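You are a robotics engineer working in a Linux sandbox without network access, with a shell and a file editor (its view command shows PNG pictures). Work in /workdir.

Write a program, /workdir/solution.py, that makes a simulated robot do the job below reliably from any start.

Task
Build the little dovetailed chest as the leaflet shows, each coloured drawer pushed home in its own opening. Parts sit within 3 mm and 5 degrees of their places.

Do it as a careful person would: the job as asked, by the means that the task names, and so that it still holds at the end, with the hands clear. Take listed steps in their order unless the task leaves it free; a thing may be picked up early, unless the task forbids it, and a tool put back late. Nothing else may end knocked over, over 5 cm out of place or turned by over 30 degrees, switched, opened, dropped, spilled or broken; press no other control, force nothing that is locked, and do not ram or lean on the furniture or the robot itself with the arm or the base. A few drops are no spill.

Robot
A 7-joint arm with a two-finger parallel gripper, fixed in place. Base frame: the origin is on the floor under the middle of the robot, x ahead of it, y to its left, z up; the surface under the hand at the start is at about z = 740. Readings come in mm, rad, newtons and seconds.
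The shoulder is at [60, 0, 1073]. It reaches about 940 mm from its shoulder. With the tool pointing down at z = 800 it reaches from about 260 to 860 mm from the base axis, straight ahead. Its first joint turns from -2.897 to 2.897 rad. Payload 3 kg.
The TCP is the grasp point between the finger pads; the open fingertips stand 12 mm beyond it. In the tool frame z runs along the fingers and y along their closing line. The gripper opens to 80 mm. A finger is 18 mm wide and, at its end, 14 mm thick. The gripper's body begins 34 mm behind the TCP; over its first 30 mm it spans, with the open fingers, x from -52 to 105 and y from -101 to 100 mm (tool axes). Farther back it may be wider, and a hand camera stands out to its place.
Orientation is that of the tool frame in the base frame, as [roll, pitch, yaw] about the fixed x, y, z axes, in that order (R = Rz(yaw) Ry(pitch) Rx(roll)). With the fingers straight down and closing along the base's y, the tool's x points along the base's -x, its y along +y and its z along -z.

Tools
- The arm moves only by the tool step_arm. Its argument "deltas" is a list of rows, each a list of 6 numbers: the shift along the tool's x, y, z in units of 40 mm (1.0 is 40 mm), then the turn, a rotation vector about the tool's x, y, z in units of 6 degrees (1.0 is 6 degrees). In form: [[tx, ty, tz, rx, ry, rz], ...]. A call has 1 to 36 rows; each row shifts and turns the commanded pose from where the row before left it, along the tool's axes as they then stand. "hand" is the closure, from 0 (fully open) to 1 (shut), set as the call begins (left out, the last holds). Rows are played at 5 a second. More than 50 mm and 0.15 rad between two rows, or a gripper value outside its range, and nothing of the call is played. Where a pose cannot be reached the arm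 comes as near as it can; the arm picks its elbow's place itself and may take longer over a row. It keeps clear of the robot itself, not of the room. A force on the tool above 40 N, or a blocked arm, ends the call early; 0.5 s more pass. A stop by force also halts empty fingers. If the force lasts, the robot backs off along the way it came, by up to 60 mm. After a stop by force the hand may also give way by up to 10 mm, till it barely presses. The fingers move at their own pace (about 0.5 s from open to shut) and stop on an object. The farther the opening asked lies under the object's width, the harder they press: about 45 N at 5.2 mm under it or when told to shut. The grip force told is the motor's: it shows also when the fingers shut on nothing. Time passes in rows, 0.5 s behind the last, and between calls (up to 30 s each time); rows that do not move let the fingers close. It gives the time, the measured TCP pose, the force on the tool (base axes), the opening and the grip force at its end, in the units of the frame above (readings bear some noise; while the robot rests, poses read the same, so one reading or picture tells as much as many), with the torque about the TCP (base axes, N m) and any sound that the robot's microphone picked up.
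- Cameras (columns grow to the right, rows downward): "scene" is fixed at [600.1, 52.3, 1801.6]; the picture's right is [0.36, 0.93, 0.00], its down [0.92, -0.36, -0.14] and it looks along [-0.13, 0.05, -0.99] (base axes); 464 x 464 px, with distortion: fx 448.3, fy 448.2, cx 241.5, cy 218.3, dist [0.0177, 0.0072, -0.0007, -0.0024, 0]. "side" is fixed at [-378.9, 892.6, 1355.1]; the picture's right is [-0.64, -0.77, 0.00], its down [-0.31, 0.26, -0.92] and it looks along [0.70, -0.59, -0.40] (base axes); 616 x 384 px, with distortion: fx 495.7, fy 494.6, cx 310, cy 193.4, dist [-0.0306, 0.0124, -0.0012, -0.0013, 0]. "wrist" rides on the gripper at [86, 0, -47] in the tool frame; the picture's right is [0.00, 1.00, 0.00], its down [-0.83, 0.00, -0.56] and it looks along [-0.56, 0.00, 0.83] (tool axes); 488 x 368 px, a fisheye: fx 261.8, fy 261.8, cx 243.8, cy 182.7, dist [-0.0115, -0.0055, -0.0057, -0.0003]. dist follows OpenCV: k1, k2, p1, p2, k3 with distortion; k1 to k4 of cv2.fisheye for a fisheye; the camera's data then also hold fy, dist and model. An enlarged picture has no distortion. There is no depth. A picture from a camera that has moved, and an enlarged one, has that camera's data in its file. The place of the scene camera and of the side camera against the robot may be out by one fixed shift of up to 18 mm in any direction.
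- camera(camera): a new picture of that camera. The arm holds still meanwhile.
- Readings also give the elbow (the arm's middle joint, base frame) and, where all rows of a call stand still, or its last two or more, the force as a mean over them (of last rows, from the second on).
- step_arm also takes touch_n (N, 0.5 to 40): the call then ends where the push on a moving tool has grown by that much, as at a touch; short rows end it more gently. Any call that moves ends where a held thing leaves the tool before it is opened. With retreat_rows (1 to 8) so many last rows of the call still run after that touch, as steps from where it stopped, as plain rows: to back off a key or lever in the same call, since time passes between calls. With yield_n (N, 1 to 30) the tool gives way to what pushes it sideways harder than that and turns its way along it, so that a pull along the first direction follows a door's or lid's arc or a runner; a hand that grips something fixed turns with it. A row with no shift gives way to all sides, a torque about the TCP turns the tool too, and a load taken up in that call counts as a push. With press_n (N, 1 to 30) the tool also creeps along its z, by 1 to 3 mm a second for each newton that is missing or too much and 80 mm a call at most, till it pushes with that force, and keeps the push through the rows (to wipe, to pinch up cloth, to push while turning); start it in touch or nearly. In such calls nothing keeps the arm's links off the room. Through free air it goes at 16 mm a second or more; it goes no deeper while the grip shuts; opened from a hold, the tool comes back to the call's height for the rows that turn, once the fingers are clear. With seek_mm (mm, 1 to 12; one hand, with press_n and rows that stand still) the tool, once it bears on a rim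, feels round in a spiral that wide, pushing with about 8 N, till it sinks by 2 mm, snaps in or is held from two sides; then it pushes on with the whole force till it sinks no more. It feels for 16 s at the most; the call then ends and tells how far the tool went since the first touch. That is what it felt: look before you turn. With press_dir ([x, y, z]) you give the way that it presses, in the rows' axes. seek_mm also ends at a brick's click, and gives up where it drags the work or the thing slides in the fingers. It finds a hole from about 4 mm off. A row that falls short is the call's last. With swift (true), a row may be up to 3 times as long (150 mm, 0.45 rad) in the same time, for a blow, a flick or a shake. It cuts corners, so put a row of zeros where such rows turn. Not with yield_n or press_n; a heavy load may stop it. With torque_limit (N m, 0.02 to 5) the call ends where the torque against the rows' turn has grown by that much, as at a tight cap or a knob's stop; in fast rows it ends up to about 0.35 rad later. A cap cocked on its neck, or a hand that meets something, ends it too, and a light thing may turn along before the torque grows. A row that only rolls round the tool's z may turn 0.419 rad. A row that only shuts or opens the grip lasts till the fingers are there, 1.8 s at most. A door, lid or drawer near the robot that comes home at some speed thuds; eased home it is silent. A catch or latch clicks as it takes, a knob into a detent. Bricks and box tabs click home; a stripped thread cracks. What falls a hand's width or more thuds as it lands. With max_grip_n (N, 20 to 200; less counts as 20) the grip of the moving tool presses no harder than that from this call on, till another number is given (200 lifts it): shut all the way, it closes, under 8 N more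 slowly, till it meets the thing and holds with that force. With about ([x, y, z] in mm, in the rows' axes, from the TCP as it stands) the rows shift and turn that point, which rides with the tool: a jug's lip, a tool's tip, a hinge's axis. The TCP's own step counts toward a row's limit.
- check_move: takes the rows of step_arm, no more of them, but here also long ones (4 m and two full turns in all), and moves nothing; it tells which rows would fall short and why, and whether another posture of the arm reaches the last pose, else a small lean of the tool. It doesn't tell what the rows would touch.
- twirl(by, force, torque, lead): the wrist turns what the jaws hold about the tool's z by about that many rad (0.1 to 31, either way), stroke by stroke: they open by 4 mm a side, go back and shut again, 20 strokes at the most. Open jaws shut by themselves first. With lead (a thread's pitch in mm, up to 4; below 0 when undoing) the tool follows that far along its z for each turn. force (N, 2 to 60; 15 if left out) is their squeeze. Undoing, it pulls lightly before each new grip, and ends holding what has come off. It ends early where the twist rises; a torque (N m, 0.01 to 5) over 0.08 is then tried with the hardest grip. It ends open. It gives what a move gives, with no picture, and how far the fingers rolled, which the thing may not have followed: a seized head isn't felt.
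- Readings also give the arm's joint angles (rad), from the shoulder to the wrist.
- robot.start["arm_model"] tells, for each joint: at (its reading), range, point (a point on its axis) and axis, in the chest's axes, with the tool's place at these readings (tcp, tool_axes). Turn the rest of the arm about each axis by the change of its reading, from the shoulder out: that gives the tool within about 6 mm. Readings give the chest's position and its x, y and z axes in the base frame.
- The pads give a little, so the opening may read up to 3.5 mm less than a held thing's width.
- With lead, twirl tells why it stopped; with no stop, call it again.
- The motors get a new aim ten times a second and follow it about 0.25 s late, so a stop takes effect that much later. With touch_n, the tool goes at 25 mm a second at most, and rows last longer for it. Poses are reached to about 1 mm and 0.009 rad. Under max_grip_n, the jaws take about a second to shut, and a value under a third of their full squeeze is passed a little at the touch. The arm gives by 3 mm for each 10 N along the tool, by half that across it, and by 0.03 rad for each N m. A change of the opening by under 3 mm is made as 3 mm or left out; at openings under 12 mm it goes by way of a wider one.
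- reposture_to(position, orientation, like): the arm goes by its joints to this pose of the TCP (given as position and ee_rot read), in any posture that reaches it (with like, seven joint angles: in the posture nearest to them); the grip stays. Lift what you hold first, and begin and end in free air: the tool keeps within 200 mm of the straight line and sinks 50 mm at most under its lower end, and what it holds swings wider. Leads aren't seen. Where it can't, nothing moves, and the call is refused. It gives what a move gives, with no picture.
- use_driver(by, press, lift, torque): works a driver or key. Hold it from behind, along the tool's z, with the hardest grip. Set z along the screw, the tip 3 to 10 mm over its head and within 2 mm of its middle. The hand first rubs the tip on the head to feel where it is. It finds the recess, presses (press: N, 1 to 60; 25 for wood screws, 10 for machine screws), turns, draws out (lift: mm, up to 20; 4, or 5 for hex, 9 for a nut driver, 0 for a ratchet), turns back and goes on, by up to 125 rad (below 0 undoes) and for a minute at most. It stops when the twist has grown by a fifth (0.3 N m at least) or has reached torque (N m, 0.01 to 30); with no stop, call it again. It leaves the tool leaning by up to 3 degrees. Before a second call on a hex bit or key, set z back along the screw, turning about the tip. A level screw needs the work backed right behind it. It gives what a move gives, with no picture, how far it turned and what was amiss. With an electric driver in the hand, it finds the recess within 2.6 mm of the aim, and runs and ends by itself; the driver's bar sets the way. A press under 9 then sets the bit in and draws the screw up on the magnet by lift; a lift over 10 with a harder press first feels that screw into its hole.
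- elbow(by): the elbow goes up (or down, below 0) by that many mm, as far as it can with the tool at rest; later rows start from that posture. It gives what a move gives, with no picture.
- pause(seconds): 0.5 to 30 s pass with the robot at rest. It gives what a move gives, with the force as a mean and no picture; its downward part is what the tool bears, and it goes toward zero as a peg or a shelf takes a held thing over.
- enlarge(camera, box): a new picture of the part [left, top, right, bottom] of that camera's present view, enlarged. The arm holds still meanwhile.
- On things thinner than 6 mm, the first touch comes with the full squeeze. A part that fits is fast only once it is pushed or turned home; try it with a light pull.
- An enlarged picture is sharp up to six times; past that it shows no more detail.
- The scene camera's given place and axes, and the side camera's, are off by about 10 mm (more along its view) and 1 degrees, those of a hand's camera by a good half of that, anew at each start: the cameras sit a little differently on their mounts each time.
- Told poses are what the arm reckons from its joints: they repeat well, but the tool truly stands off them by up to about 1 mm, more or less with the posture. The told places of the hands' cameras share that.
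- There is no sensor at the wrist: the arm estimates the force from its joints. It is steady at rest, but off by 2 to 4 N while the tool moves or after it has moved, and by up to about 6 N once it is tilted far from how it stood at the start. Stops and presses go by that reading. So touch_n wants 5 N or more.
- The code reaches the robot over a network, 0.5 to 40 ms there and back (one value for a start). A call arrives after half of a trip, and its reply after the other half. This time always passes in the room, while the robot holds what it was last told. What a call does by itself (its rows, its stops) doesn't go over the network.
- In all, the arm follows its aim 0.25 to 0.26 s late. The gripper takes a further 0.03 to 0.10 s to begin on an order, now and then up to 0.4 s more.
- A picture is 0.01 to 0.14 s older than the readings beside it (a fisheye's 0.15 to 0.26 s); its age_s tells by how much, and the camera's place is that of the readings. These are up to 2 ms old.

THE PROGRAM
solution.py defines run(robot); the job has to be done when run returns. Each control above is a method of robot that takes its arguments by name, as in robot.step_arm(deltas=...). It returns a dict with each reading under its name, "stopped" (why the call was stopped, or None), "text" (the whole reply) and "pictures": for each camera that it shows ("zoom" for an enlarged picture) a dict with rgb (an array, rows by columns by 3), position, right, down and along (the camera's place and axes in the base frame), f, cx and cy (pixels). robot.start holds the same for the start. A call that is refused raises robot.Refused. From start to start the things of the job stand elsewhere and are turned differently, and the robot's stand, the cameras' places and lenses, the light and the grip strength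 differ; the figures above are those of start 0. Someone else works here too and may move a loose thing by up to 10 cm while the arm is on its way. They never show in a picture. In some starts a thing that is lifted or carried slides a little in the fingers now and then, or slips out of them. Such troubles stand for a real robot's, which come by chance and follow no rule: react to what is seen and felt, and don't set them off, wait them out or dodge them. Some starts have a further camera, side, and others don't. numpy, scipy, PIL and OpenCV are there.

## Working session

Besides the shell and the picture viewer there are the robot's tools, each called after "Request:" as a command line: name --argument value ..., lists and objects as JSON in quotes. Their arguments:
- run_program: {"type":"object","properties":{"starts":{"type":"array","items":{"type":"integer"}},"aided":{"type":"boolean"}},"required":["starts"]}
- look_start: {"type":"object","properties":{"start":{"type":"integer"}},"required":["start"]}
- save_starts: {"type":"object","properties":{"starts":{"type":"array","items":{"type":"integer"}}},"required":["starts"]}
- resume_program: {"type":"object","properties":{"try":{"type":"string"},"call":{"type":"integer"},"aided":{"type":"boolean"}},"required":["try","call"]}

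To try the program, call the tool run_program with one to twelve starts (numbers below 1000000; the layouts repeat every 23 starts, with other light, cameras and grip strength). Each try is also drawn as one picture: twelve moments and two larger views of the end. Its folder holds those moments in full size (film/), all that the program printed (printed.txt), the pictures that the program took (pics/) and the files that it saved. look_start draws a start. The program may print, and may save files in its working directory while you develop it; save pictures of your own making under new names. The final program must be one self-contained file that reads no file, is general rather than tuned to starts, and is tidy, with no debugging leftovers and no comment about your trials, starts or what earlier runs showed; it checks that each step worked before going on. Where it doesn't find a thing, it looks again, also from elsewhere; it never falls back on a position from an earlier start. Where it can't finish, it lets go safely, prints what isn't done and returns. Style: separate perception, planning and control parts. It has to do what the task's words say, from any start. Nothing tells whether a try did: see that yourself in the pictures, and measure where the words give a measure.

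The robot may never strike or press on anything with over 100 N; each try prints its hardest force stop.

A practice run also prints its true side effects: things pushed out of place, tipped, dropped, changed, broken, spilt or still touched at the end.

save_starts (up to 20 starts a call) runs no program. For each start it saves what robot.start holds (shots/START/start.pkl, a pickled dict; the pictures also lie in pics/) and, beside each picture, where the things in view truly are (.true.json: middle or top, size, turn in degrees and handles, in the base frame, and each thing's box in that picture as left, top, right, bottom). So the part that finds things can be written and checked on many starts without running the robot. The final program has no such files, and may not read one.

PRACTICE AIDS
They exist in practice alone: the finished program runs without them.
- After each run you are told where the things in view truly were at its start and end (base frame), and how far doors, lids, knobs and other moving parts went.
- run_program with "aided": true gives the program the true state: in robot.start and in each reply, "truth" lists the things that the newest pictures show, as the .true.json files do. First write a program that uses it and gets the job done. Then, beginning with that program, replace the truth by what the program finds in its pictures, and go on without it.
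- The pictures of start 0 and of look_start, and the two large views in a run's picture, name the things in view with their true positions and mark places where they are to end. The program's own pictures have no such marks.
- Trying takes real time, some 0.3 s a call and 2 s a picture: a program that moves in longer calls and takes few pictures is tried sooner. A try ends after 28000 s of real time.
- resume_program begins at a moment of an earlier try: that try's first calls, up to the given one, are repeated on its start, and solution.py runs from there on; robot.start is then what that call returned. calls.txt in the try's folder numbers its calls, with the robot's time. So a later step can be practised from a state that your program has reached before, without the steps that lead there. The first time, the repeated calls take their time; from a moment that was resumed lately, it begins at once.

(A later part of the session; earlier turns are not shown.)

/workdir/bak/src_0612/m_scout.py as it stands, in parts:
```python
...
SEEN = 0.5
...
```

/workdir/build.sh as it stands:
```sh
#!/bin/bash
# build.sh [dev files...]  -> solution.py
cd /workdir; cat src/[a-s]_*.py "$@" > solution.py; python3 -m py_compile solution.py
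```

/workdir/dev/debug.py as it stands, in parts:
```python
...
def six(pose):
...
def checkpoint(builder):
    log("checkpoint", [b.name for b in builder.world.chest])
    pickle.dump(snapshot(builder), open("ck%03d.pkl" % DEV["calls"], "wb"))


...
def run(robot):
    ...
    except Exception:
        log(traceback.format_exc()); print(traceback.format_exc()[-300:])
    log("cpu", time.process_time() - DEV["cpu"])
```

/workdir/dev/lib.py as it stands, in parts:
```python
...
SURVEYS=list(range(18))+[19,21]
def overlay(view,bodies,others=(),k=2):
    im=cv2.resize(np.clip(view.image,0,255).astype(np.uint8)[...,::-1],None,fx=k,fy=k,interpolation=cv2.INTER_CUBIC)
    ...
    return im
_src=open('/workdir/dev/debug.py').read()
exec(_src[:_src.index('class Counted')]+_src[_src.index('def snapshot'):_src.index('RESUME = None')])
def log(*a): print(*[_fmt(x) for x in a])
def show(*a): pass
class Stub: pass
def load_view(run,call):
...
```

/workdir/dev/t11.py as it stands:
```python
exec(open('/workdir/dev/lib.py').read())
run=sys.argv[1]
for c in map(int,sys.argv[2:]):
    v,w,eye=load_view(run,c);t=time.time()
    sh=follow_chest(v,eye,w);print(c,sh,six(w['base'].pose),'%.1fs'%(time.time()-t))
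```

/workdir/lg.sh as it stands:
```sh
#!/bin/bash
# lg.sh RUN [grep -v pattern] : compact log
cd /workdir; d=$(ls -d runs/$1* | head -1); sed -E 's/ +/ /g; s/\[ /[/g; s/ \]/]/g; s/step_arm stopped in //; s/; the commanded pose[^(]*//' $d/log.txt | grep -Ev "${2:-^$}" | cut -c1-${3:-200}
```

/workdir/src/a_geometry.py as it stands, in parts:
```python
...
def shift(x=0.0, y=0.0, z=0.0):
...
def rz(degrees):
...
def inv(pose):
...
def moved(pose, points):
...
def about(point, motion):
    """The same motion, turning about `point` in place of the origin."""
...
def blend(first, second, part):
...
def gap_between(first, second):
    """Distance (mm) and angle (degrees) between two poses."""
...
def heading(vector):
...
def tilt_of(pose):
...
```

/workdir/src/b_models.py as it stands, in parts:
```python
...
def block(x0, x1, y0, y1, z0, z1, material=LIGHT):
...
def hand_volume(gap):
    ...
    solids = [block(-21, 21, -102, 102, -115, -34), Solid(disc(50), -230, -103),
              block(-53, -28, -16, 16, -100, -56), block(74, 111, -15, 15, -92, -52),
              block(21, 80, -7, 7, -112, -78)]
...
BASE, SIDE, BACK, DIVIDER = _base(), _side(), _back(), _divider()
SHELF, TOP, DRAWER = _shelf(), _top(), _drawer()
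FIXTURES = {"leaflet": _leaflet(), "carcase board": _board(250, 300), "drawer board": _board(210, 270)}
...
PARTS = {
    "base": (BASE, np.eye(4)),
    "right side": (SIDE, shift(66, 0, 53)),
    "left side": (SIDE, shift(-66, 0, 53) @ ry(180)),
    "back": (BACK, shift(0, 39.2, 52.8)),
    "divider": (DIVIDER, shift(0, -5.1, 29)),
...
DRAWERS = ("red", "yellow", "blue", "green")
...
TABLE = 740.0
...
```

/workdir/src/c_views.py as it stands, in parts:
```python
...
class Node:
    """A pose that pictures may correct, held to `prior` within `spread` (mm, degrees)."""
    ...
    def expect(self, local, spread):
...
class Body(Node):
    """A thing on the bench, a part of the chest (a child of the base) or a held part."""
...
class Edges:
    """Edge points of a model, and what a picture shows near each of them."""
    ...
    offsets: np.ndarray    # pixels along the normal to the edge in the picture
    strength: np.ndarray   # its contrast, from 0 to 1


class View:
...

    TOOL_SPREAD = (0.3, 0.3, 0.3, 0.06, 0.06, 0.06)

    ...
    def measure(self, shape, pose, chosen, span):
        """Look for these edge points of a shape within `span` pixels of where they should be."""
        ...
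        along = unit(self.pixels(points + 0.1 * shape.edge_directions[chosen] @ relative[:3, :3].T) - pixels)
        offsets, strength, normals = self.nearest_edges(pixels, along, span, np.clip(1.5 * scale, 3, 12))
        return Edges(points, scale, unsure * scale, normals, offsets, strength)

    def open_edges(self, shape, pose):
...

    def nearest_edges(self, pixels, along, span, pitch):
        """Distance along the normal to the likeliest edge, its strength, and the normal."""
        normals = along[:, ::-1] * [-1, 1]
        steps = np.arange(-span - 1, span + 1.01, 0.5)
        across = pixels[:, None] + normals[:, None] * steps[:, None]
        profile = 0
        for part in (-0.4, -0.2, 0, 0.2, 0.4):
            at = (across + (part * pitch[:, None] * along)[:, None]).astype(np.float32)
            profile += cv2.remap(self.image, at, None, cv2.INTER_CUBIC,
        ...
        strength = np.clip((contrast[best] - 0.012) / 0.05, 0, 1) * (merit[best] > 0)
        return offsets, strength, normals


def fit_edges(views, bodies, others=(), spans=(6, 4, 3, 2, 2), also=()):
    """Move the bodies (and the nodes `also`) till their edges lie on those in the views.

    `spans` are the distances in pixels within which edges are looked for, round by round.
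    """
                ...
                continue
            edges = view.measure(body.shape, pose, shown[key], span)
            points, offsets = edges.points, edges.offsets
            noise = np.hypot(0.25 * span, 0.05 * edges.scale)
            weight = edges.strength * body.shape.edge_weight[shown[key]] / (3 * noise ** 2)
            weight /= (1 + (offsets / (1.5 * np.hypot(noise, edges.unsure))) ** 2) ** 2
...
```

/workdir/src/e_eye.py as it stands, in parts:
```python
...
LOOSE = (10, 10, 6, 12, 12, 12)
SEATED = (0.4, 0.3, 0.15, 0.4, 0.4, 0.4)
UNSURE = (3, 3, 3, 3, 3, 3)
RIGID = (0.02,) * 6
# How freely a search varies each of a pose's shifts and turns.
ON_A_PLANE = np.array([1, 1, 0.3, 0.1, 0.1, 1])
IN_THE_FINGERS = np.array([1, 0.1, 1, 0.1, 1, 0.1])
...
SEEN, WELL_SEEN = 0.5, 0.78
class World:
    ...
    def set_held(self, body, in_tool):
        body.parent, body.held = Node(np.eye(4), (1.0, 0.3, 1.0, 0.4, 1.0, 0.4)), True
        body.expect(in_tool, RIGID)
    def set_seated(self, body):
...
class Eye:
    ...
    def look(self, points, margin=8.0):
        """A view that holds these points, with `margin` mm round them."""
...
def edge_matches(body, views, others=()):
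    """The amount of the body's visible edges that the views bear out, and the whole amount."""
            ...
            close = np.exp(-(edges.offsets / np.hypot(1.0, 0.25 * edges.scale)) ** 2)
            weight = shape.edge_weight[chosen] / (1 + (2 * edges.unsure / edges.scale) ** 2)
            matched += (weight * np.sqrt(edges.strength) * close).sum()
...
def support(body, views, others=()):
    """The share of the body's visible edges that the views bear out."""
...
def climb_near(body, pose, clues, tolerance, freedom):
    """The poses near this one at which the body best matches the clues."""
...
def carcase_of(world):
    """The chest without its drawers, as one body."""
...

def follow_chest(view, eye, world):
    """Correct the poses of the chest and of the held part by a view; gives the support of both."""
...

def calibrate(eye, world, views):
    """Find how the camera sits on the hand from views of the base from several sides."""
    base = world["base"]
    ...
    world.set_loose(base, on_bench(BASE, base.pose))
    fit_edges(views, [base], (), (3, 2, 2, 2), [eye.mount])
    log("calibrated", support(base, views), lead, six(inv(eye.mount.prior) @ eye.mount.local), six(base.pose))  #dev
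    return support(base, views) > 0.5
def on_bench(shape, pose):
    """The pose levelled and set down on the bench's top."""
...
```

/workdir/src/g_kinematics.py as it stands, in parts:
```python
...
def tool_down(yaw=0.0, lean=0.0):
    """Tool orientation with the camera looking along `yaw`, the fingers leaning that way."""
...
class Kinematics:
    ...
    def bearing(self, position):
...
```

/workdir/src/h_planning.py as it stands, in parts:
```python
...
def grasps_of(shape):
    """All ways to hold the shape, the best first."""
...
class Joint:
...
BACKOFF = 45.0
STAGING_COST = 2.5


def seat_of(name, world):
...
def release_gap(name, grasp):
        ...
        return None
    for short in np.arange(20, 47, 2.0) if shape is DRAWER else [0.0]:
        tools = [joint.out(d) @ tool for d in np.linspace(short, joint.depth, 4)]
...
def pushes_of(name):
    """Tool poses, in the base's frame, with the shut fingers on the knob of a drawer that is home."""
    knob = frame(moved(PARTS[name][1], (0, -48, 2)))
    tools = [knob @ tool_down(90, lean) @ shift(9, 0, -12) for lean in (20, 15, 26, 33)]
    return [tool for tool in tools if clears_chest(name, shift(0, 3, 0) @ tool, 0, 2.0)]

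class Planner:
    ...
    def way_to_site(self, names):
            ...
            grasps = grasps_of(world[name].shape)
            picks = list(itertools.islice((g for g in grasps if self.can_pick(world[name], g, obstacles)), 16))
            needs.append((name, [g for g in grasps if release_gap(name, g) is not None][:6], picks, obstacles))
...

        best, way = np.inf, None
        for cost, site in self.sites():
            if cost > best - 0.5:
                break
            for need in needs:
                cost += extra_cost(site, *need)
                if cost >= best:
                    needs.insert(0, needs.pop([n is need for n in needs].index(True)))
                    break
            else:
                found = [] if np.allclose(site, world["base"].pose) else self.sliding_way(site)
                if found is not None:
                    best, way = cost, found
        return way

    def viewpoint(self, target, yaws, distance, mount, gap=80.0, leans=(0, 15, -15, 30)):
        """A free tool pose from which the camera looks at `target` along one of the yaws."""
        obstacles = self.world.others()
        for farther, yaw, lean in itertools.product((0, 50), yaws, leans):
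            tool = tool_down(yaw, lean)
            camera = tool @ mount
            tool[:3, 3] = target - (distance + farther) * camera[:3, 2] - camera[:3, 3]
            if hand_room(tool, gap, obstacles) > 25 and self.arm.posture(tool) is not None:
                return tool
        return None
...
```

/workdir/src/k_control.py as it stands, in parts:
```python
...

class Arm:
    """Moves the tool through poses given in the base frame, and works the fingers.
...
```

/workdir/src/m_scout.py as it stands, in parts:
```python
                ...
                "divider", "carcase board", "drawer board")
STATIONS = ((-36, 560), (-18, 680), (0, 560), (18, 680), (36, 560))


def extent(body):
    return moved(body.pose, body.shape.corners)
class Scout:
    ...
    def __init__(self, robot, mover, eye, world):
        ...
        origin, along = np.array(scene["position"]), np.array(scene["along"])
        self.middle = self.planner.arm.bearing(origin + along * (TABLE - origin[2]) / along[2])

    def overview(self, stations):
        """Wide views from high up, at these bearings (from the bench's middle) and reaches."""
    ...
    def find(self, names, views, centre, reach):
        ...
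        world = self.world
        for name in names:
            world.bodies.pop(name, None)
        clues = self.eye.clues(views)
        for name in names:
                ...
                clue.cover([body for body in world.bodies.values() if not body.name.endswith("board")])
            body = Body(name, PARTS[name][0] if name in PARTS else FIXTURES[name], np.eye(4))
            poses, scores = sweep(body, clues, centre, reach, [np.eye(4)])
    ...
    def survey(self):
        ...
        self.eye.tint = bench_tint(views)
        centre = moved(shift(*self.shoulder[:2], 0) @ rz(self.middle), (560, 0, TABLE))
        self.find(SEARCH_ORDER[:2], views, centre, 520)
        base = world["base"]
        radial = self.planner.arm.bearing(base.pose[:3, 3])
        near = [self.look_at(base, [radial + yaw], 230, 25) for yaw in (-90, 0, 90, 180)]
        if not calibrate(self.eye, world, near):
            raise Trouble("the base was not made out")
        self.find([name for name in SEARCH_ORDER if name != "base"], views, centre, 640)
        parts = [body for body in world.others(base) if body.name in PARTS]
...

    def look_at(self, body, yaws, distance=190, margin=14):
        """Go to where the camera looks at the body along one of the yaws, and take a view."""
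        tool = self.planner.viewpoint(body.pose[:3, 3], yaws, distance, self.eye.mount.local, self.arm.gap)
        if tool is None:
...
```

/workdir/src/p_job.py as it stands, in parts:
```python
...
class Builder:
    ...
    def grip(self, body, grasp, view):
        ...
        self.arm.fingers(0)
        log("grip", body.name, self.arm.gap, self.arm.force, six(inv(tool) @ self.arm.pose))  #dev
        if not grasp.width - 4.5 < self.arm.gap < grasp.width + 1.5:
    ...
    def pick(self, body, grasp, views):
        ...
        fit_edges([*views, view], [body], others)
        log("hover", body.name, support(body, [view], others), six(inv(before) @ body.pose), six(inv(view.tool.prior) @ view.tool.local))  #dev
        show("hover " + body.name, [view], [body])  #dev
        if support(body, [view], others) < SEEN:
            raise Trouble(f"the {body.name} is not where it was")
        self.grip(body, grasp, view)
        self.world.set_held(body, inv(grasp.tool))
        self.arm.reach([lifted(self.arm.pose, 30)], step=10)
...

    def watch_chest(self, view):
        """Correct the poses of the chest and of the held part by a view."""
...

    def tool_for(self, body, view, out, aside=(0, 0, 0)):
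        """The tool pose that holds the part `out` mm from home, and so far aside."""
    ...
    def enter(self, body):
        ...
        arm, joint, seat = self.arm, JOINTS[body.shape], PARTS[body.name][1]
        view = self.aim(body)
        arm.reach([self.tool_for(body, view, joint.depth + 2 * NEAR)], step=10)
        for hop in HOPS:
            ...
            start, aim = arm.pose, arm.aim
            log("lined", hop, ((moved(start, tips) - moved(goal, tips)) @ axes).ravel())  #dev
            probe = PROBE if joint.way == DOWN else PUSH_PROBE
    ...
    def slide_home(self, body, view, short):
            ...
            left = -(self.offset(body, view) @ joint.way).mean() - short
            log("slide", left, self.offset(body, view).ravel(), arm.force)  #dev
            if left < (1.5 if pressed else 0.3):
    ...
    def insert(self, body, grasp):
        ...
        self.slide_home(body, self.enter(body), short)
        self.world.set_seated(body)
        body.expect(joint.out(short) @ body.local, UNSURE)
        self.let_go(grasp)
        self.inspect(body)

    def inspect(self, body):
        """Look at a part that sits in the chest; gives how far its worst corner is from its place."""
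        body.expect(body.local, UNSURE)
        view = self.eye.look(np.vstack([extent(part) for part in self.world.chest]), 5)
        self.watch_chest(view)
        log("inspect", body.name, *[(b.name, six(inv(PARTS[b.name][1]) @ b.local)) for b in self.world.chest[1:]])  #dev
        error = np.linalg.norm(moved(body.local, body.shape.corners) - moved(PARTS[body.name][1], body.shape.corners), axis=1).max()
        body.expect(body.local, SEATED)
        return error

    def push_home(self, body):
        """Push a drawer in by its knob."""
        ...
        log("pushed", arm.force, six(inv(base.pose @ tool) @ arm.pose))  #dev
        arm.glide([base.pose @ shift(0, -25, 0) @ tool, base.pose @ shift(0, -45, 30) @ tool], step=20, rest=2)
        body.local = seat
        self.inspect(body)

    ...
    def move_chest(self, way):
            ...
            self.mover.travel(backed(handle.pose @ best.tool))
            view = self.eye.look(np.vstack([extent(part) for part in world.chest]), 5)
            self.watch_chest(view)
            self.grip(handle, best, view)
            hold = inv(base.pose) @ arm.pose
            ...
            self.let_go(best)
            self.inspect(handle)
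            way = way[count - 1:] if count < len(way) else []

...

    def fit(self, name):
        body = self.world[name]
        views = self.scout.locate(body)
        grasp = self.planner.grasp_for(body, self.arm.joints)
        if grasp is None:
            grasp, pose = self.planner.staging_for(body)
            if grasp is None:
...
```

```bash
cd /workdir && ls runs/021_start0/film/ && python3 mont.py v/a.png 3 0.55 runs/021_start0/o221_watch.jpg runs/021_start0/o224_watch.jpg runs/021_start0/o235_watch.jpg runs/021_start0/o243_watch.jpg runs/021_start0/o163_watch.jpg runs/021_start0/o146_watch.jpg
```

```text
00_80s.png
01_101s.png
02_122s.png
03_143s.png
04_170s.png
05_200s.png
06_242s.png
07_285s.png
08_334s.png
09_372s.png
10_437s.png
11_504s.png
```

View /workdir/v/a.png

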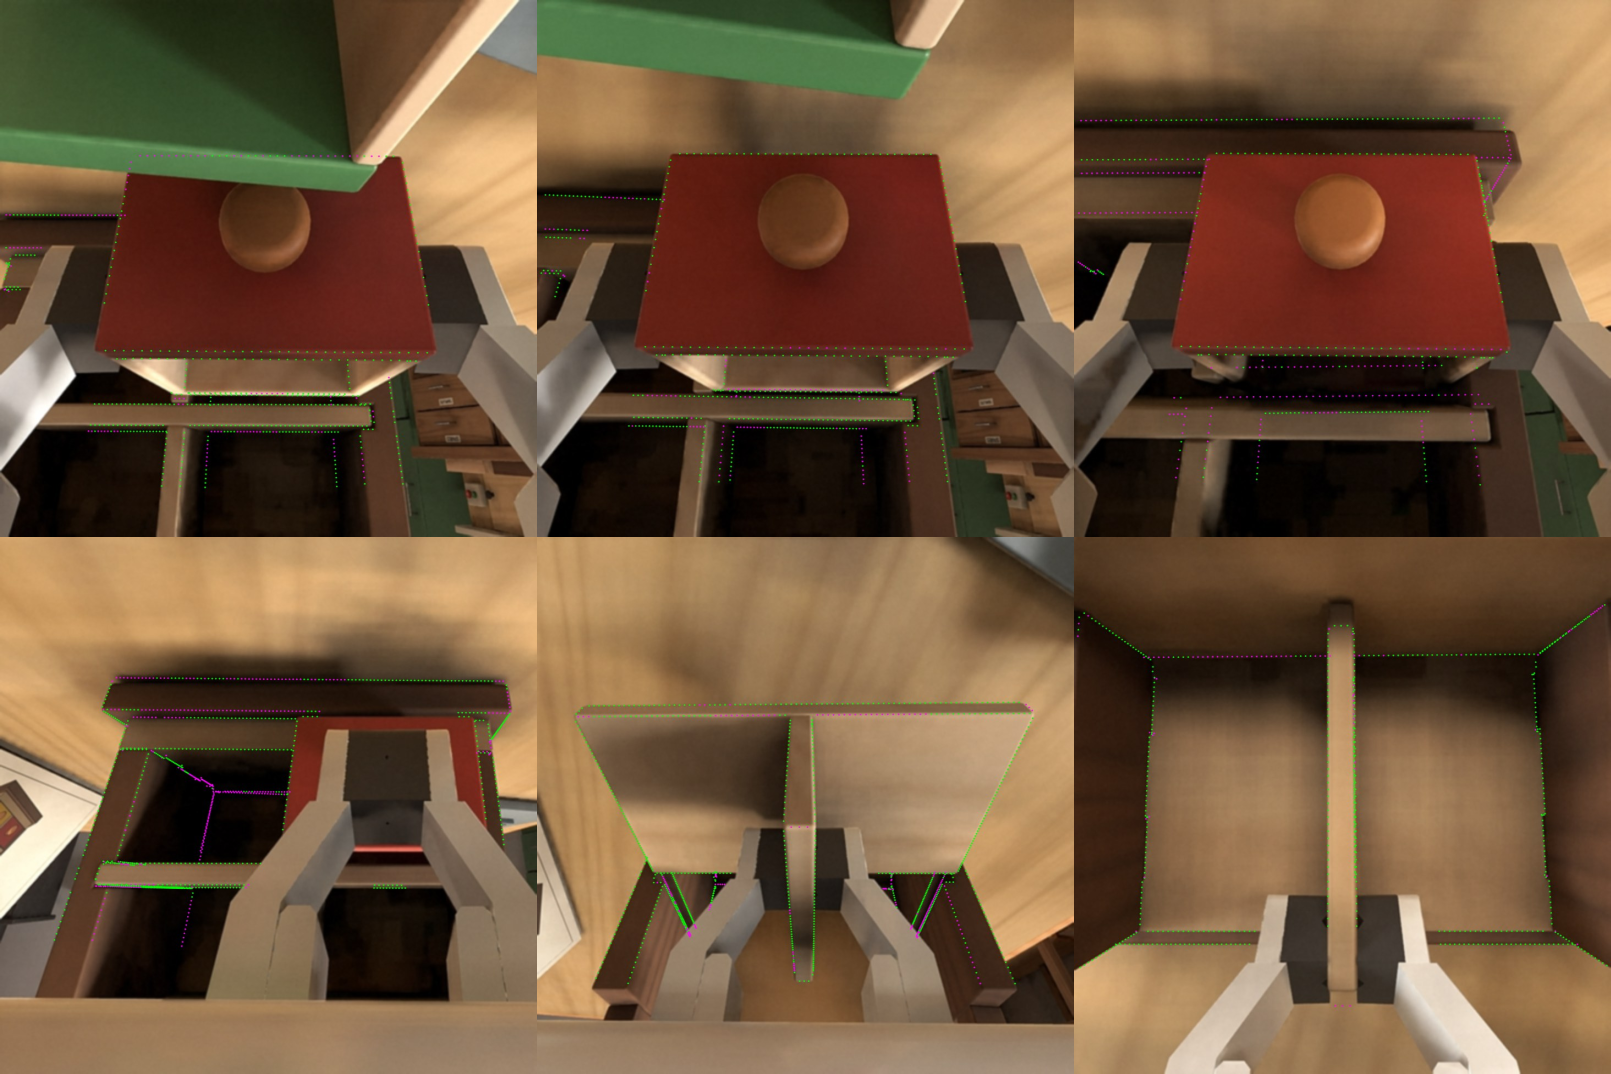

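View /workdir/runs/021_start0/film.png

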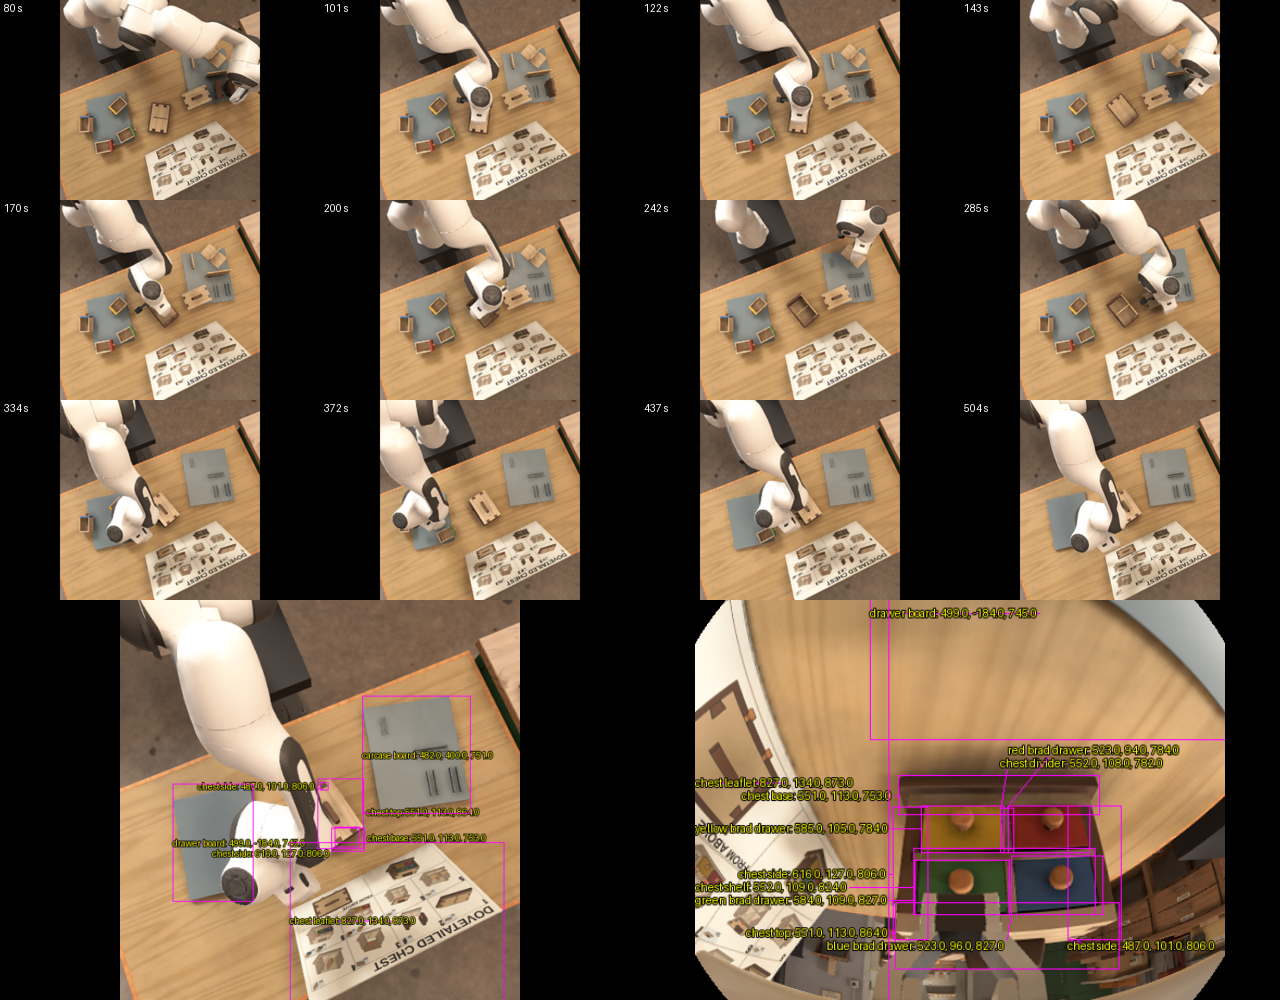

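```bash
cd /workdir && cat > dev/t12.py <<'E'
exec(open('/workdir/dev/lib.py').read())
exec(_src[_src.index('def overlay'):_src.index('def show')])
ims=[]
for c in (224,231):
    v,w,eye=load_view('021_start0',c)
    print(c,six(w['base'].pose))
    w['base'].local=shift(557.8,96.3,753)@rz(17.2)
    ims.append(overlay(v,w.chest+[w.load],k=2))
cv2.imwrite('v/a.png',cv2.resize(np.hstack(ims),None,fx=.75,fy=.75))
E
python3 dev/t12.py; ./lg.sh 021 | grep -A1 -E "^\[(221|224|231) .*follow" | cut -c1-150
```

```text
224 [557.18  96.78 752.74  -0.23  -0.14  16.96]
231 [554.08 107.37 752.83  -0.13  -0.1   12.52]
[221 331s] follow ([0.7 0.81] [0.7 0.81] [0.64 0.81] [0.59 0.81])
[221 331s] watch [0.7 0.81] 0.51 0.00 0.27 0.55 0.73 0.00 0.21 0.74 base [557.18 96.78 752.74 -0.23 -0.14 16.96] grip [-0.17 -0.16 -0.31 -0.04 0.21 -0
[224 334s] follow ([0.66 0.79] [0.53 0.79] [0.66 0.79] [0.54 0.79])
[224 334s] watch [0.66 0.79] 0.50 0.00 0.31 0.44 0.69 0.00 0.18 0.79 base [554.08 107.37 752.83 -0.13 -0.1 12.52] grip [-0.2 -0.18 -0.29 -0.06 0.15 -0
--
[231 341s] follow ([0.53 0.76] [0.55 0.63] [0.51 0.67] [0.52 0.66])
[231 341s] watch [0.53 0.76] 0.48 0.00 0.10 0.23 0.58 0.00 0.08 0.76 base [555.31 104.69 752.86 -0.12 -0.14 11.45] grip [-0.09 -0.27 -0.35 -0.18 0.3 -
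```

View /workdir/v/a.png

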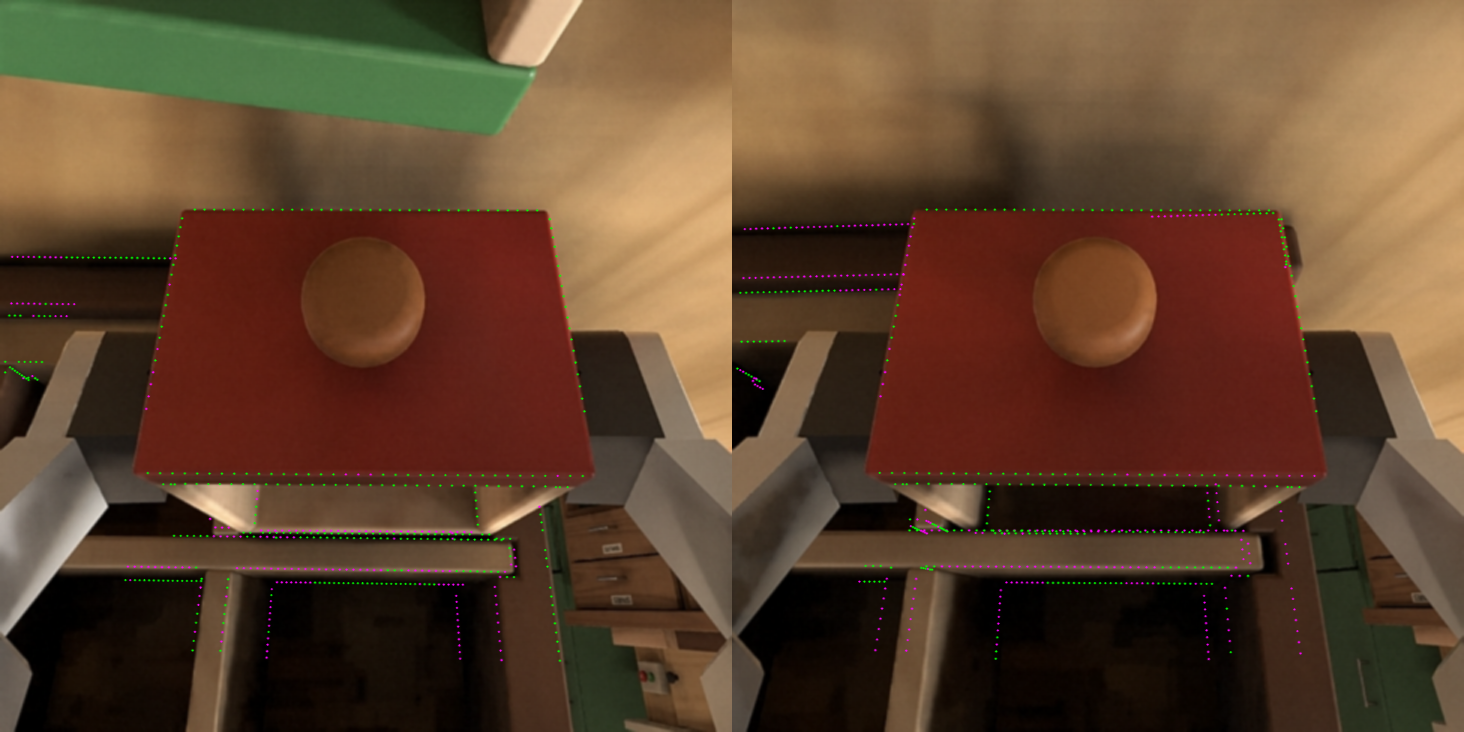

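```bash
cd /workdir && python3 - <<'E'
p='/workdir/src/b_models.py';s=open(p).read()
s=s.replace("block(-53, -28, -16, 16, -100, -56), block(74","block(-52.5, -21, -20, 20, -100, -44), block(74")
open(p,'w').write(s)

p='/workdir/src/c_views.py';s=open(p).read()
s=s.replace("TOOL_SPREAD = (0.3, 0.3, 0.3, 0.06, 0.06, 0.06)","TOOL_SPREAD = (0.25, 0.25, 0.25, 0.05, 0.05, 0.05)")
s=s.replace("""        offsets, strength, normals = self.nearest_edges(pixels, along, span, np.clip(1.5 * scale, 3, 12))
        return Edges(points, scale, unsure * scale, normals, offsets, strength)
""","""        normals = along[:, ::-1] * [-1, 1]
        pitch = np.clip(1.5 * scale, 3, 12)[:, None] * along
        return Edges(points, scale, unsure * scale, normals, *self.nearest_edges(pixels, normals, pitch, span))
""")
s=s.replace('''    def nearest_edges(self, pixels, along, span, pitch):
        """Distance along the normal to the likeliest edge, its strength, and the normal."""
        normals = along[:, ::-1] * [-1, 1]
''','''    def nearest_edges(self, pixels, normals, pitch, span):
        """Distance along the normal to the likeliest edge, its strength, and the light there."""
''')
s=s.replace("at = (across + (part * pitch[:, None] * along)[:, None]).astype(np.float32)","at = (across + part * pitch[:, None]).astype(np.float32)")
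s=s.replace("        return offsets, strength, normals\n","        return offsets, strength, np.clip(profile.max((1, 2)) / 30 - 0.7, 0, 1)\n")
s=s.replace("""    strength: np.ndarray   # its contrast, from 0 to 1
""","""    strength: np.ndarray   # its contrast, from 0 to 1
    lit: np.ndarray        # 0 where it is too dark to see anything
""")
s=s.replace("""            edges = view.measure(body.shape, pose, shown[key], span)
            points, offsets = edges.points, edges.offsets
            noise = np.hypot(0.25 * span, 0.05 * edges.scale)
            weight = edges.strength * body""","""            scale = view.focal / np.linalg.norm((pose - view.camera)[:3, 3])
            within = round(2 + (span - 2) * np.clip(scale / 3, 1, 2.5))
            edges = view.measure(body.shape, pose, shown[key], within)
            points, offsets = edges.points, edges.offsets
            noise = np.hypot(0.25 * within, 0.05 * edges.scale)
            weight = edges.strength * edges.lit * body""")
s=s.replace("    `spans` are the distances in pixels within which edges are looked for, round by round.","    `spans` are the distances in pixels (more for near things) within which edges are looked\n    for, round by round.")
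open(p,'w').write(s)

p='/workdir/src/e_eye.py';s=open(p).read()
s=s.replace("weight = shape.edge_weight[chosen] / (1 +","weight = edges.lit * shape.edge_weight[chosen] / (1 +")
s=s.replace("""SEATED = (0.4, 0.3, 0.15, 0.4, 0.4, 0.4)
UNSURE = (3, 3, 3, 3, 3, 3)
""","""AT_REST = (0.6, 0.6, 0.3, 0.08, 0.08, 0.25)
PUSHED = (3, 3, 0.3, 0.08, 0.08, 2)
SEATED = (0.35, 0.25, 0.2, 0.1, 0.1, 0.25)
GRIPPED = (0.7, 0.25, 0.7, 0.3, 0.7, 0.3)
SLID = (4, 0.25, 4, 0.3, 5, 0.3)
""")
s=s.replace("Node(np.eye(4), (1.0, 0.3, 1.0, 0.4, 1.0, 0.4)), True","Node(np.eye(4), GRIPPED), True")
old=s[s.index("def follow_chest"):s.index("def calibrate(")]
s=s.replace(old,'''def follow_chest(views, eye, world, pushes=()):
    """Correct the poses of the chest and of the held part by new views; gives the support of both.

    Each is taken to have stayed as it was unless another pose fits clearly better. `pushes` are
    poses to which the chest may have been pushed.
    """
    base, load = world["base"], world.load
    chest, held = world.chest, [load] if load else []
    bodies, others = chest + held, world.others(*chest)
    nodes = [*(view.tool for view in views), *bodies, *(body.parent for body in held)]

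    def state():
        return [node.local for node in nodes]

    def attempt(start, node, local, spread):
        for each, value in zip(nodes, start):
            each.local = value
        node.expect(local, spread)
        fit_edges(views, bodies, others)
        amounts = np.array([edge_matches(body, views, bodies + others) for body in bodies])
        matched, total = np.array([amounts[:len(chest)].sum(0), amounts[len(chest):].sum(0)]).T
        return matched / (total + 10) + [0, not held], state()

    if load:
        load.parent.expect(load.parent.local, GRIPPED)
    shares, best = attempt(state(), base, blend(on_bench(BASE, base.pose), base.pose, 0.7), AT_REST)
    for which, node, spread in [(0, base, PUSHED)] + [(1, body.parent, SLID) for body in held]:
        guesses = [*pushes] if node is base else []
        if shares[which] < WELL_SEEN and node is base:
            clues = eye.clues(views, held)
            found = climb_near(carcase_of(world), base.pose, clues, 7, ON_A_PLANE)
            guesses += [base.pose, *(on_bench(BASE, pose) for pose in found)]
        elif shares[which] < WELL_SEEN:
            found = climb_near(load, load.pose, eye.clues(views), 7, IN_THE_FINGERS)
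            guesses += [node.local, *(pose @ inv(load.local) for pose in found)]
        results = [attempt(best, node, guess, spread) for guess in guesses]
        results and log("follow", which, shares[which], [r[0][which] for r in results])  #dev
        results.append((shares + 0.06, best))
        winner = max(results, key=lambda result: result[0][which])
        if winner[1] is not best:
            shares, best = winner
        for each, value in zip(nodes, best):
            each.local = value
        node.expect(node.local, AT_REST if node is base else GRIPPED)
    return shares


''')
s=s.replace('''def calibrate(eye, world, views):
    """Find how the camera sits on the hand from views of the base from several sides."""''','''def calibrate(eye, world, views, far_views):
    """Find how the camera sits on the hand from views of the base from several sides."""''')
s=s.replace('''    fit_edges(views, [base], (), (3, 2, 2, 2), [eye.mount])
''','''    fit_edges(views + far_views, [base], (), (3, 2, 2, 2), [eye.mount])
''')
open(p,'w').write(s)

p='/workdir/src/m_scout.py';s=open(p).read()
s=s.replace("""        near = [self.look_at(base, [radial + yaw], 230, 25) for yaw in (-90, 0, 90, 180)]
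        if not calibrate(self.eye, world, near):""","""        near = [self.look_at(base, [radial + yaw, radial + yaw + 20, radial + yaw - 20], distance, 25, lean)
                for yaw, distance, lean in CALIBRATION_VIEWS]
        if not calibrate(self.eye, world, near, views):""")
s=s.replace("""def extent(body):""","""# Yaw from the arm's own direction, distance and lean.
CALIBRATION_VIEWS = ((-90, 210, 0), (-20, 300, -28), (50, 220, 22), (115, 200, -25), (180, 260, 5))


def extent(body):""").replace("(36, 560))\n\n\n# Yaw","(36, 560))\n# Yaw")
s=s.replace("def look_at(self, body, yaws, distance=190, margin=14):","def look_at(self, body, yaws, distance=190, margin=14, lean=0):")
s=s.replace("self.eye.mount.local, self.arm.gap)","self.eye.mount.local, self.arm.gap, lean)")
open(p,'w').write(s)

p='/workdir/src/h_planning.py';s=open(p).read()
s=s.replace("gap=80.0, leans=(0, 15, -15, 30)):","gap, lean):")
s=s.replace("""        for farther, yaw, lean in itertools.product((0, 50), yaws, leans):
            tool = tool_down(yaw, lean)""","""        for farther, yaw, more in itertools.product((0, 50), yaws, (0, 15, -15, 30, -30)):
            tool = tool_down(yaw, lean + more)""")
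s=s.replace("np.arange(20, 47, 2.0)","np.arange(20, 55, 2.0)")
s=s.replace("moved(PARTS[name][1], (0, -48, 2))","moved(PARTS[name][1], (0, -48, -2))")
s=s.replace("for lean in (20, 15, 26, 33)]","for lean in (20, 15, 24, 28, 33)]")
s=s.replace("clears_chest(name, shift(0, 3, 0) @ tool, 0, 2.0)","clears_chest(name, tool, 0, 2.5)")
open(p,'w').write(s)

p='/workdir/src/p_job.py';s=open(p).read()
old=s[s.index("    def watch_chest"):s.index("    def tool_for")]
s=s.replace(old,'''    def watch_chest(self, close_up=None, pushes=()):
        """Look at the chest and the held part from where the hand is, and correct their poses."""
        world, load = self.world, self.world.load
        points = [extent(part) for part in world.chest]
        points += [moved(self.arm.pose @ load.pose, load.shape.corners)] if load else []
        views = [self.eye.look(np.vstack(points), 8)]
        if close_up is not None:
            views.append(self.eye.look(close_up, 12))
            views[1].tool = views[0].tool
        shares = follow_chest(views, self.eye, world, pushes)
        for part in world.chest[1:]:
            if part.name not in DRAWERS:
                part.prior = blend(PARTS[part.name][1], part.local, 0.6)
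        bodies = world.chest + ([load] if load else [])  #dev
        log("watch", shares, six(world["base"].pose)[[0, 1, 2, 5]], six(load.parent.local) if load else "")  #dev
        show("watch", views, bodies)  #dev
        return views[0]

    def aim(self, body, pushes=()):
        """Look at the held part and at the mouth of its joint."""
        shape, seat = PARTS[body.name]
        joint, base = JOINTS[shape], self.world["base"]
        mouth = moved(base.pose @ joint.out(joint.depth), seat[:3, 3] + joint.tips)
        return self.watch_chest(np.vstack([mouth, moved(self.arm.pose @ body.pose, shape.corners)]), pushes)

    def pushed_poses(self, body, distance):
        """Where the chest may be after a push on this part's place by up to this distance."""
        x = PARTS[body.name][1][0, 3]
        return [self.world["base"].pose @ about((x, -46, 0), shift(0, part * distance) @ rz(part * turn))
                for part in (0.5, 1.0) for turn in {0.0, distance * x / 70}]

''')
s=s.replace("""            view = self.aim(body)
            left = -(self.offset(body, view) @ joint.way).min()""","""            view = self.aim(body, self.pushed_poses(body, probe) if joint.way == INWARD else ())
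            left = -(self.offset(body, view) @ joint.way).min()""")
old=s[s.index("        self.world.set_seated(body)\n        body.expect(joint.out"):s.index("    def push_home")]
s=s.replace(old,'''        self.world.set_seated(body)
        body.local = joint.out(short) @ body.local
        self.let_go(grasp)
        self.inspect(body)

    def inspect(self, body, pushes=()):
        """Look at a part that sits in the chest; gives how far it is from home along its way."""
        joint, seat = JOINTS[body.shape], PARTS[body.name][1]
        along = abs(np.array(joint.way))
        body.expect(body.local, np.add(SEATED, np.r_[2.0 * along, 1.0 * (1 - along)]))
        self.watch_chest(extent(body), pushes)
        log("inspect", body.name, six(inv(seat) @ body.local))  #dev
        body.expect(body.local if body.name in DRAWERS else seat, SEATED)
        return (seat - body.local)[:3, 3] @ joint.way

''')
s=s.replace("""        body.local = seat
        self.inspect(body)""","""        body.local = seat
        self.inspect(body, self.pushed_poses(body, 2.0))""")
s=s.replace("""            view = self.eye.look(np.vstack([extent(part) for part in world.chest]), 5)
            self.watch_chest(view)
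            self.grip(handle, best, view)""","""            self.grip(handle, best, self.watch_chest())""")
s=s.replace("""            self.inspect(handle)
""","""            self.watch_chest(pushes=[base.pose])
""")
s=s.replace("""        body = self.world[name]
        views = self.scout.locate(body)
""","""        body = self.world[name]
        if name in ("shelf", "red"):
            self.face_chest()
        views = self.scout.locate(body)
""")
s=s.replace("""    def fit(self, name):""","""    def face_chest(self):
        base = self.world["base"].pose
        yaws = heading(base[:, 1]) + np.array([0, 20, -20, 40, -40])
        self.mover.travel(self.planner.viewpoint(moved(base, (0, -46, 45)), yaws, 190, self.eye.mount.local, self.arm.gap, 10))
        self.watch_chest()

    def fit(self, name):""")
s=s.replace("""        log("lined", hop""","""        log("lined", hop""")
open(p,'w').write(s)

p='/workdir/dev/t11.py';s=open(p).read()
s=s.replace("follow_chest(v,eye,w)","follow_chest([v],eye,w)")
open(p,'w').write(s)
E
cat > dev/t13.py <<'E'
exec(open('/workdir/dev/lib.py').read())
for n in DRAWERS:
    print(n,[(round(tilt_of(g.tool)),release_gap(n,g)) for g in grasps_of(DRAWER) if release_gap(n,g) is not None][:8],[round(tilt_of(t)) for t in pushes_of(n)])
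for n in ('divider','shelf','top','back','left side'):
    print(n,[(round(tilt_of(g.tool)),g.cost) for g in grasps_of(PARTS[n][0]) if release_gap(n,g) is not None][:9])
E
python3 dev/t13.py; python3 dev/t11.py 021_start0 80 137 146 163 221 224 257 260 265| cut -c1-150
```

```text
red [(18, np.float64(52.0)), (24, np.float64(46.0))] [33]
yellow [(18, np.float64(52.0)), (24, np.float64(46.0))] [33]
blue [(18, np.float64(28.0)), (24, np.float64(30.0)), (12, np.float64(28.0)), (0, np.float64(52.0)), (6, np.float64(26.0)), (10, np.float64(50.0)), (20, np.float64(52.0))] [20, 15, 24, 28, 33]
green [(18, np.float64(28.0)), (24, np.float64(30.0)), (12, np.float64(28.0)), (0, np.float64(52.0)), (6, np.float64(26.0)), (10, np.float64(50.0)), (20, np.float64(52.0))] [20, 15, 24, 28, 33]
divider [(42, 4.2), (37, 4.9), (50, 5.0), (50, 5.2), (42, 5.4), (58, 5.8), (58, 6.0), (50, 6.2), (58, 7.0)]
shelf [(0, 0.0), (0, 0.0), (10, 1.0), (10, 1.0), (10, 1.0), (10, 1.0), (0, 2.0), (0, 2.0), (10, 3.0)]
top [(0, 0.0), (0, 0.0), (0, 0.0), (0, 0.0), (0, 0.5), (0, 0.5), (0, 0.5), (0, 0.5), (10, 1.5)]
back [(0, 0.0), (0, 0.0), (0, 0.0), (0, 0.0), (10, 1.0), (10, 1.0), (10, 1.0), (10, 1.0), (10, 1.0)]
left side [(0, 0.0), (0, 0.0), (10, 1.0), (10, 1.0), (10, 1.0), (10, 1.0), (0, 1.5), (0, 1.5), (0, 2.0)]
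follow 0 0.60 (0.90 0.90 0.90)
80 [0.9  0.86] [558.69  96.56 752.95  -0.02  -0.03  17.21] 0.5s
follow 0 0.73 (0.74 0.75 0.42 0.24)
follow 1 0.56 (0.79 0.76 0.72 0.73)
137 [0.75 0.79] [557.44  95.33 752.86   0.07   0.04  17.01] 1.1s
146 [0.79 0.83] [557.57  95.36 753.15  -0.09  -0.08  16.96] 0.0s
follow 0 0.69 (0.68 0.54 0.57 0.44)
163 [0.69 0.84] [557.21  96.59 752.91   0.02   0.08  17.44] 0.8s
follow 0 0.72 (0.72 0.74 0.68 0.56)
221 [0.72 0.8 ] [557.41  96.49 752.58   0.03   0.04  17.43] 0.9s
follow 0 0.68 (0.74 0.56 0.60 0.48)
224 [0.68 0.81] [557.3   96.6  752.87  -0.15  -0.09  16.92] 0.6s
follow 0 0.70 (0.70 0.59 0.50 0.62)
follow 1 0.52 (0.48 0.79 0.63 0.54)
257 [0.7  0.79] [551.14 108.13 752.73  -0.24  -0.08  10.25] 0.9s
follow 1 0.77 (0.76 0.75 0.56)
260 [0.85 0.77] [550.63 109.29 752.76  -0.09  -0.01  10.41] 0.4s
follow 1 0.77 (0.77 0.64 0.41)
265 [0.79 0.77] [551.31 108.21 752.87  -0.05  -0.12  10.37] 0.4s
```

```bash
cd /workdir && python3 - <<'E'
p='/workdir/src/h_planning.py';s=open(p).read()
s=s.replace("""for lean in (20, 15, 24, 28, 33)]
""","""for lean in (20, 15, 24, 28, 33)]
    tools += [knob @ tool_down(90, lean) @ shift(9, 0, -12) @ rz(180) for lean in (34, 42)]
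""")
old=s[s.index("        best, way = np.inf, None"):s.index("    def viewpoint")]
s=s.replace(old,'''        best, way = np.inf, None
        for cost, site in self.sites():
            if cost > best - 0.5:
                break
            for need in needs:
                later = names.index(need[0])
                cost += min(extra_cost(site, *need), RESITING_COST * (1 + 1 / later) if later else np.inf)
                if cost >= best:
                    needs.insert(0, needs.pop([n is need for n in needs].index(True)))
                    break
            else:
                found = [] if np.allclose(site, world["base"].pose) else self.sliding_way(site)
                if found is not None:
                    best, way = cost, found
        log("site cost", best)  #dev
        return way

    def can_fit_here(self, name):
        world = self.world
        base, obstacles = world["base"].pose, world.others(world[name], *world.chest)
        return (any(self.can_insert(name, grasp, base, obstacles) for grasp in grasps_of(world[name].shape))
                and (name not in DRAWERS or self.push_for(name, base, obstacles) is not None))

''')
s=s.replace("STAGING_COST = 2.5\n","STAGING_COST = 2.5\nRESITING_COST = 6.0\n")
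s=s.replace("if self.can_pick(world[name], g, obstacles)), 16))","if self.can_pick(world[name], g, obstacles)), 24))")
open(p,'w').write(s)

p='/workdir/src/m_scout.py';s=open(p).read()
s+='''
    def seek(self, name):
        """Look for a thing that is not where it was: first near by, then all over the bench."""
        world = self.world
        for attempt in range(3):
            if attempt == 0 and name in world.bodies:
                last, reach = world[name], 170
                radial = self.planner.arm.bearing(last.pose[:3, 3])
                views = [self.look_at(last, radial + turn + np.array([0, 30, -30]), 330, reach, -15)
                         for turn in (0, 90)]
                centre = last.pose[:3, 3]
            else:
                views = self.overview([(bearing + 9 * (-1) ** attempt, reach) for bearing, reach in STATIONS])
                centre, reach = self.centre, 640
            self.find([name], views, centre, reach)
            show("seek", views, [world[name]] if name in world.bodies else [])  #dev
            try:
                if name in world.bodies:
                    return self.locate(world[name])
            except Trouble:
                continue
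        raise Trouble(f"the {name} was not found")
'''
s=s.replace("""        centre = moved(shift(*self.shoulder[:2], 0) @ rz(self.middle), (560, 0, TABLE))
        self.find(SEARCH_ORDER[:2], views, centre, 520)""","""        self.find(SEARCH_ORDER[:2], views, self.centre, 520)""")
s=s.replace("""if name != "base"], views, centre, 640)""","""if name != "base"], views, self.centre, 640)""")
s=s.replace("""/ along[2])
""","""/ along[2])
        self.centre = moved(shift(*self.shoulder[:2], 0) @ rz(self.middle), (560, 0, TABLE))
""")
s=s.replace("""        for name in names:
            world.bodies.pop(name, None)
        clues""","""        known = {name: world.bodies.pop(name, None) for name in names}
        clues""")
s=s.replace("""body = Body(name, PARTS[name][0] if name in PARTS else FIXTURES[name], np.eye(4))""","""body = known[name] or Body(name, PARTS[name][0] if name in PARTS else FIXTURES[name], np.eye(4))""")
s=s.replace("""                raise Trouble(f"the {body.name} is not where it was")
        return views
""","""                raise Lost(f"the {body.name} is not where it was")
        return views
""")
open(p,'w').write(s)

p='/workdir/src/k_control.py';s=open(p).read()
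s=s.replace('''class Arm:''','''class Lost(Trouble):
    """A part is not where it was taken to be."""


class Arm:''')
open(p,'w').write(s)

p='/workdir/src/p_job.py';s=open(p).read()
s=s.replace('raise Trouble(f"the {body.name} is not where it was")','raise Lost(f"the {body.name} is not where it was")')
s=s.replace("if support(body, [view], others) < SEEN:","if support(body, [view], others) < 0.7 * SEEN:")
s=s.replace("""        self.inspect(body)
        arm.glide([base.pose @ shift(0, 1.5, 0) @ tool]""","""        arm.glide([base.pose @ shift(0, 1.8, 0) @ tool]""")
s=s.replace("""        arm.glide([base.pose @ shift(0, -25, 0) @ tool, base.pose @ shift(0, -45, 30) @ tool], step=20, rest=2)
        body.local = seat
""","""        arm.glide([base.pose @ shift(0, -25, 0) @ tool, base.pose @ shift(0, -45, 30) @ tool], step=20)
        arm.fingers(80)
        body.local = seat
        self.face_chest()
""")
old=s[s.index("    def face_chest"):]
s=s.replace(old,'''    def face_chest(self):
        base = self.world["base"].pose
        yaws = heading(base[:, 1]) + np.array([0, 20, -20, 40, -40])
        tool = self.planner.viewpoint(moved(base, (0, -46, 45)), yaws, 190, self.eye.mount.local, self.arm.gap, 10)
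        if tool is None:
            raise Trouble("there is no place to look at the chest from")
        self.mover.travel(tool)

    def fetch(self, body):
        """Pick the part up so that it can be fitted, setting it down on the way if need be."""
        for _ in range(3):
            try:
                views = self.scout.locate(body)
            except Lost:
                views = self.scout.seek(body.name)
            grasp = self.planner.grasp_for(body, self.arm.joints)
            if grasp is not None:
                log("grasp", body.name, grasp.cost, grasp.tool[:3, 3], tilt_of(grasp.tool))  #dev
                self.pick(body, grasp, views)
                return grasp
            grasp, pose = self.planner.staging_for(body)
            log("stage", body.name, grasp and six(pose))  #dev
            if grasp is None:
                break
            self.pick(body, grasp, views)
            self.set_down(body, grasp, pose)
        raise Trouble(f"the {body.name} cannot be gripped")

    def fit(self, todo):
        """Fit the first of the parts that are still to do."""
        world, name = self.world, todo[0]
        if len(world.chest) == 2 or (len(world.chest) > 2 and not self.planner.can_fit_here(name)):
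            way = self.planner.way_to_site(todo)
            log("site", way and six(way[-1]))  #dev
            self.move_chest(way)
        if name in ("shelf", "red"):
            self.face_chest()
            self.watch_chest()
        body = world[name]
        self.insert(body, self.fetch(body))
        if name in DRAWERS:
            self.push_home(body)

    def name_sides(self):
        """The sides are alike; which is the right one follows from the way up that it stands."""
        sides = [self.world["right side"], self.world["left side"]]
        for side in sides:
            self.scout.locate(side)
        sides.sort(key=lambda side: -side.pose[2, 2])
        for side, name in zip(sides, ("right side", "left side")):
            side.name, self.world.bodies[name] = name, side

    def still_to_do(self):
        world = self.world
        todo = [name for name in PARTS if world[name] not in world.chest]
        if len(world.chest) == 1:
            grasps = [self.planner.grasp_for(world[name], self.arm.joints) for name in todo[:2]]
            if grasps[0] is None or (grasps[1] is not None and grasps[1].cost < grasps[0].cost):
                todo[:2] = todo[1::-1]
        return todo

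    def build(self):
        world = self.world
        if not world.bodies:
            self.scout.survey()
            self.name_sides()
        troubles = 0
        while todo := self.still_to_do():
            checkpoint(self)  #dev
            try:
                self.fit(todo)
            except Trouble as trouble:
                log("TROUBLE", trouble)  #dev
                troubles += 1
                if troubles > 3 or world.load:
                    raise


def run(robot):
    Builder(robot).build()
''')
s=s.replace("""            log("slide", left, self.offset(body, view).ravel(), arm.force)  #dev""","""            log("slide", left, self.offset(body, view).mean(0), arm.force)  #dev""")
s=s.replace("""log("hover", body.name, support(body, [view], others), six(inv(before) @ body.pose), six(inv(view.tool.prior) @ view.tool.local))""","""log("hover", body.name, support(body, [view], others), gap_between(before, body.pose))""")
s=s.replace("""log("grip", body.name, self.arm.gap, self.arm.force, six(inv(tool) @ self.arm.pose))""","""log("grip", body.name, self.arm.gap, self.arm.force)""")
open(p,'w').write(s)
p='/workdir/dev/debug.py';s=open(p).read()
s=s.replace("""log("checkpoint", [b.name for b in builder.world.chest])""","""log("checkpoint", len(builder.world.chest))""")
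s=s.replace("print(traceback.format_exc()[-300:])","print(traceback.format_exc().splitlines()[-1])")
open(p,'w').write(s)
E
python3 dev/t13.py | head -2; ./build.sh dev/debug.py
```

```text
red [(18, np.float64(52.0)), (24, np.float64(46.0))] [33, 34, 42]
yellow [(18, np.float64(52.0)), (24, np.float64(46.0))] [33, 34, 42]
```

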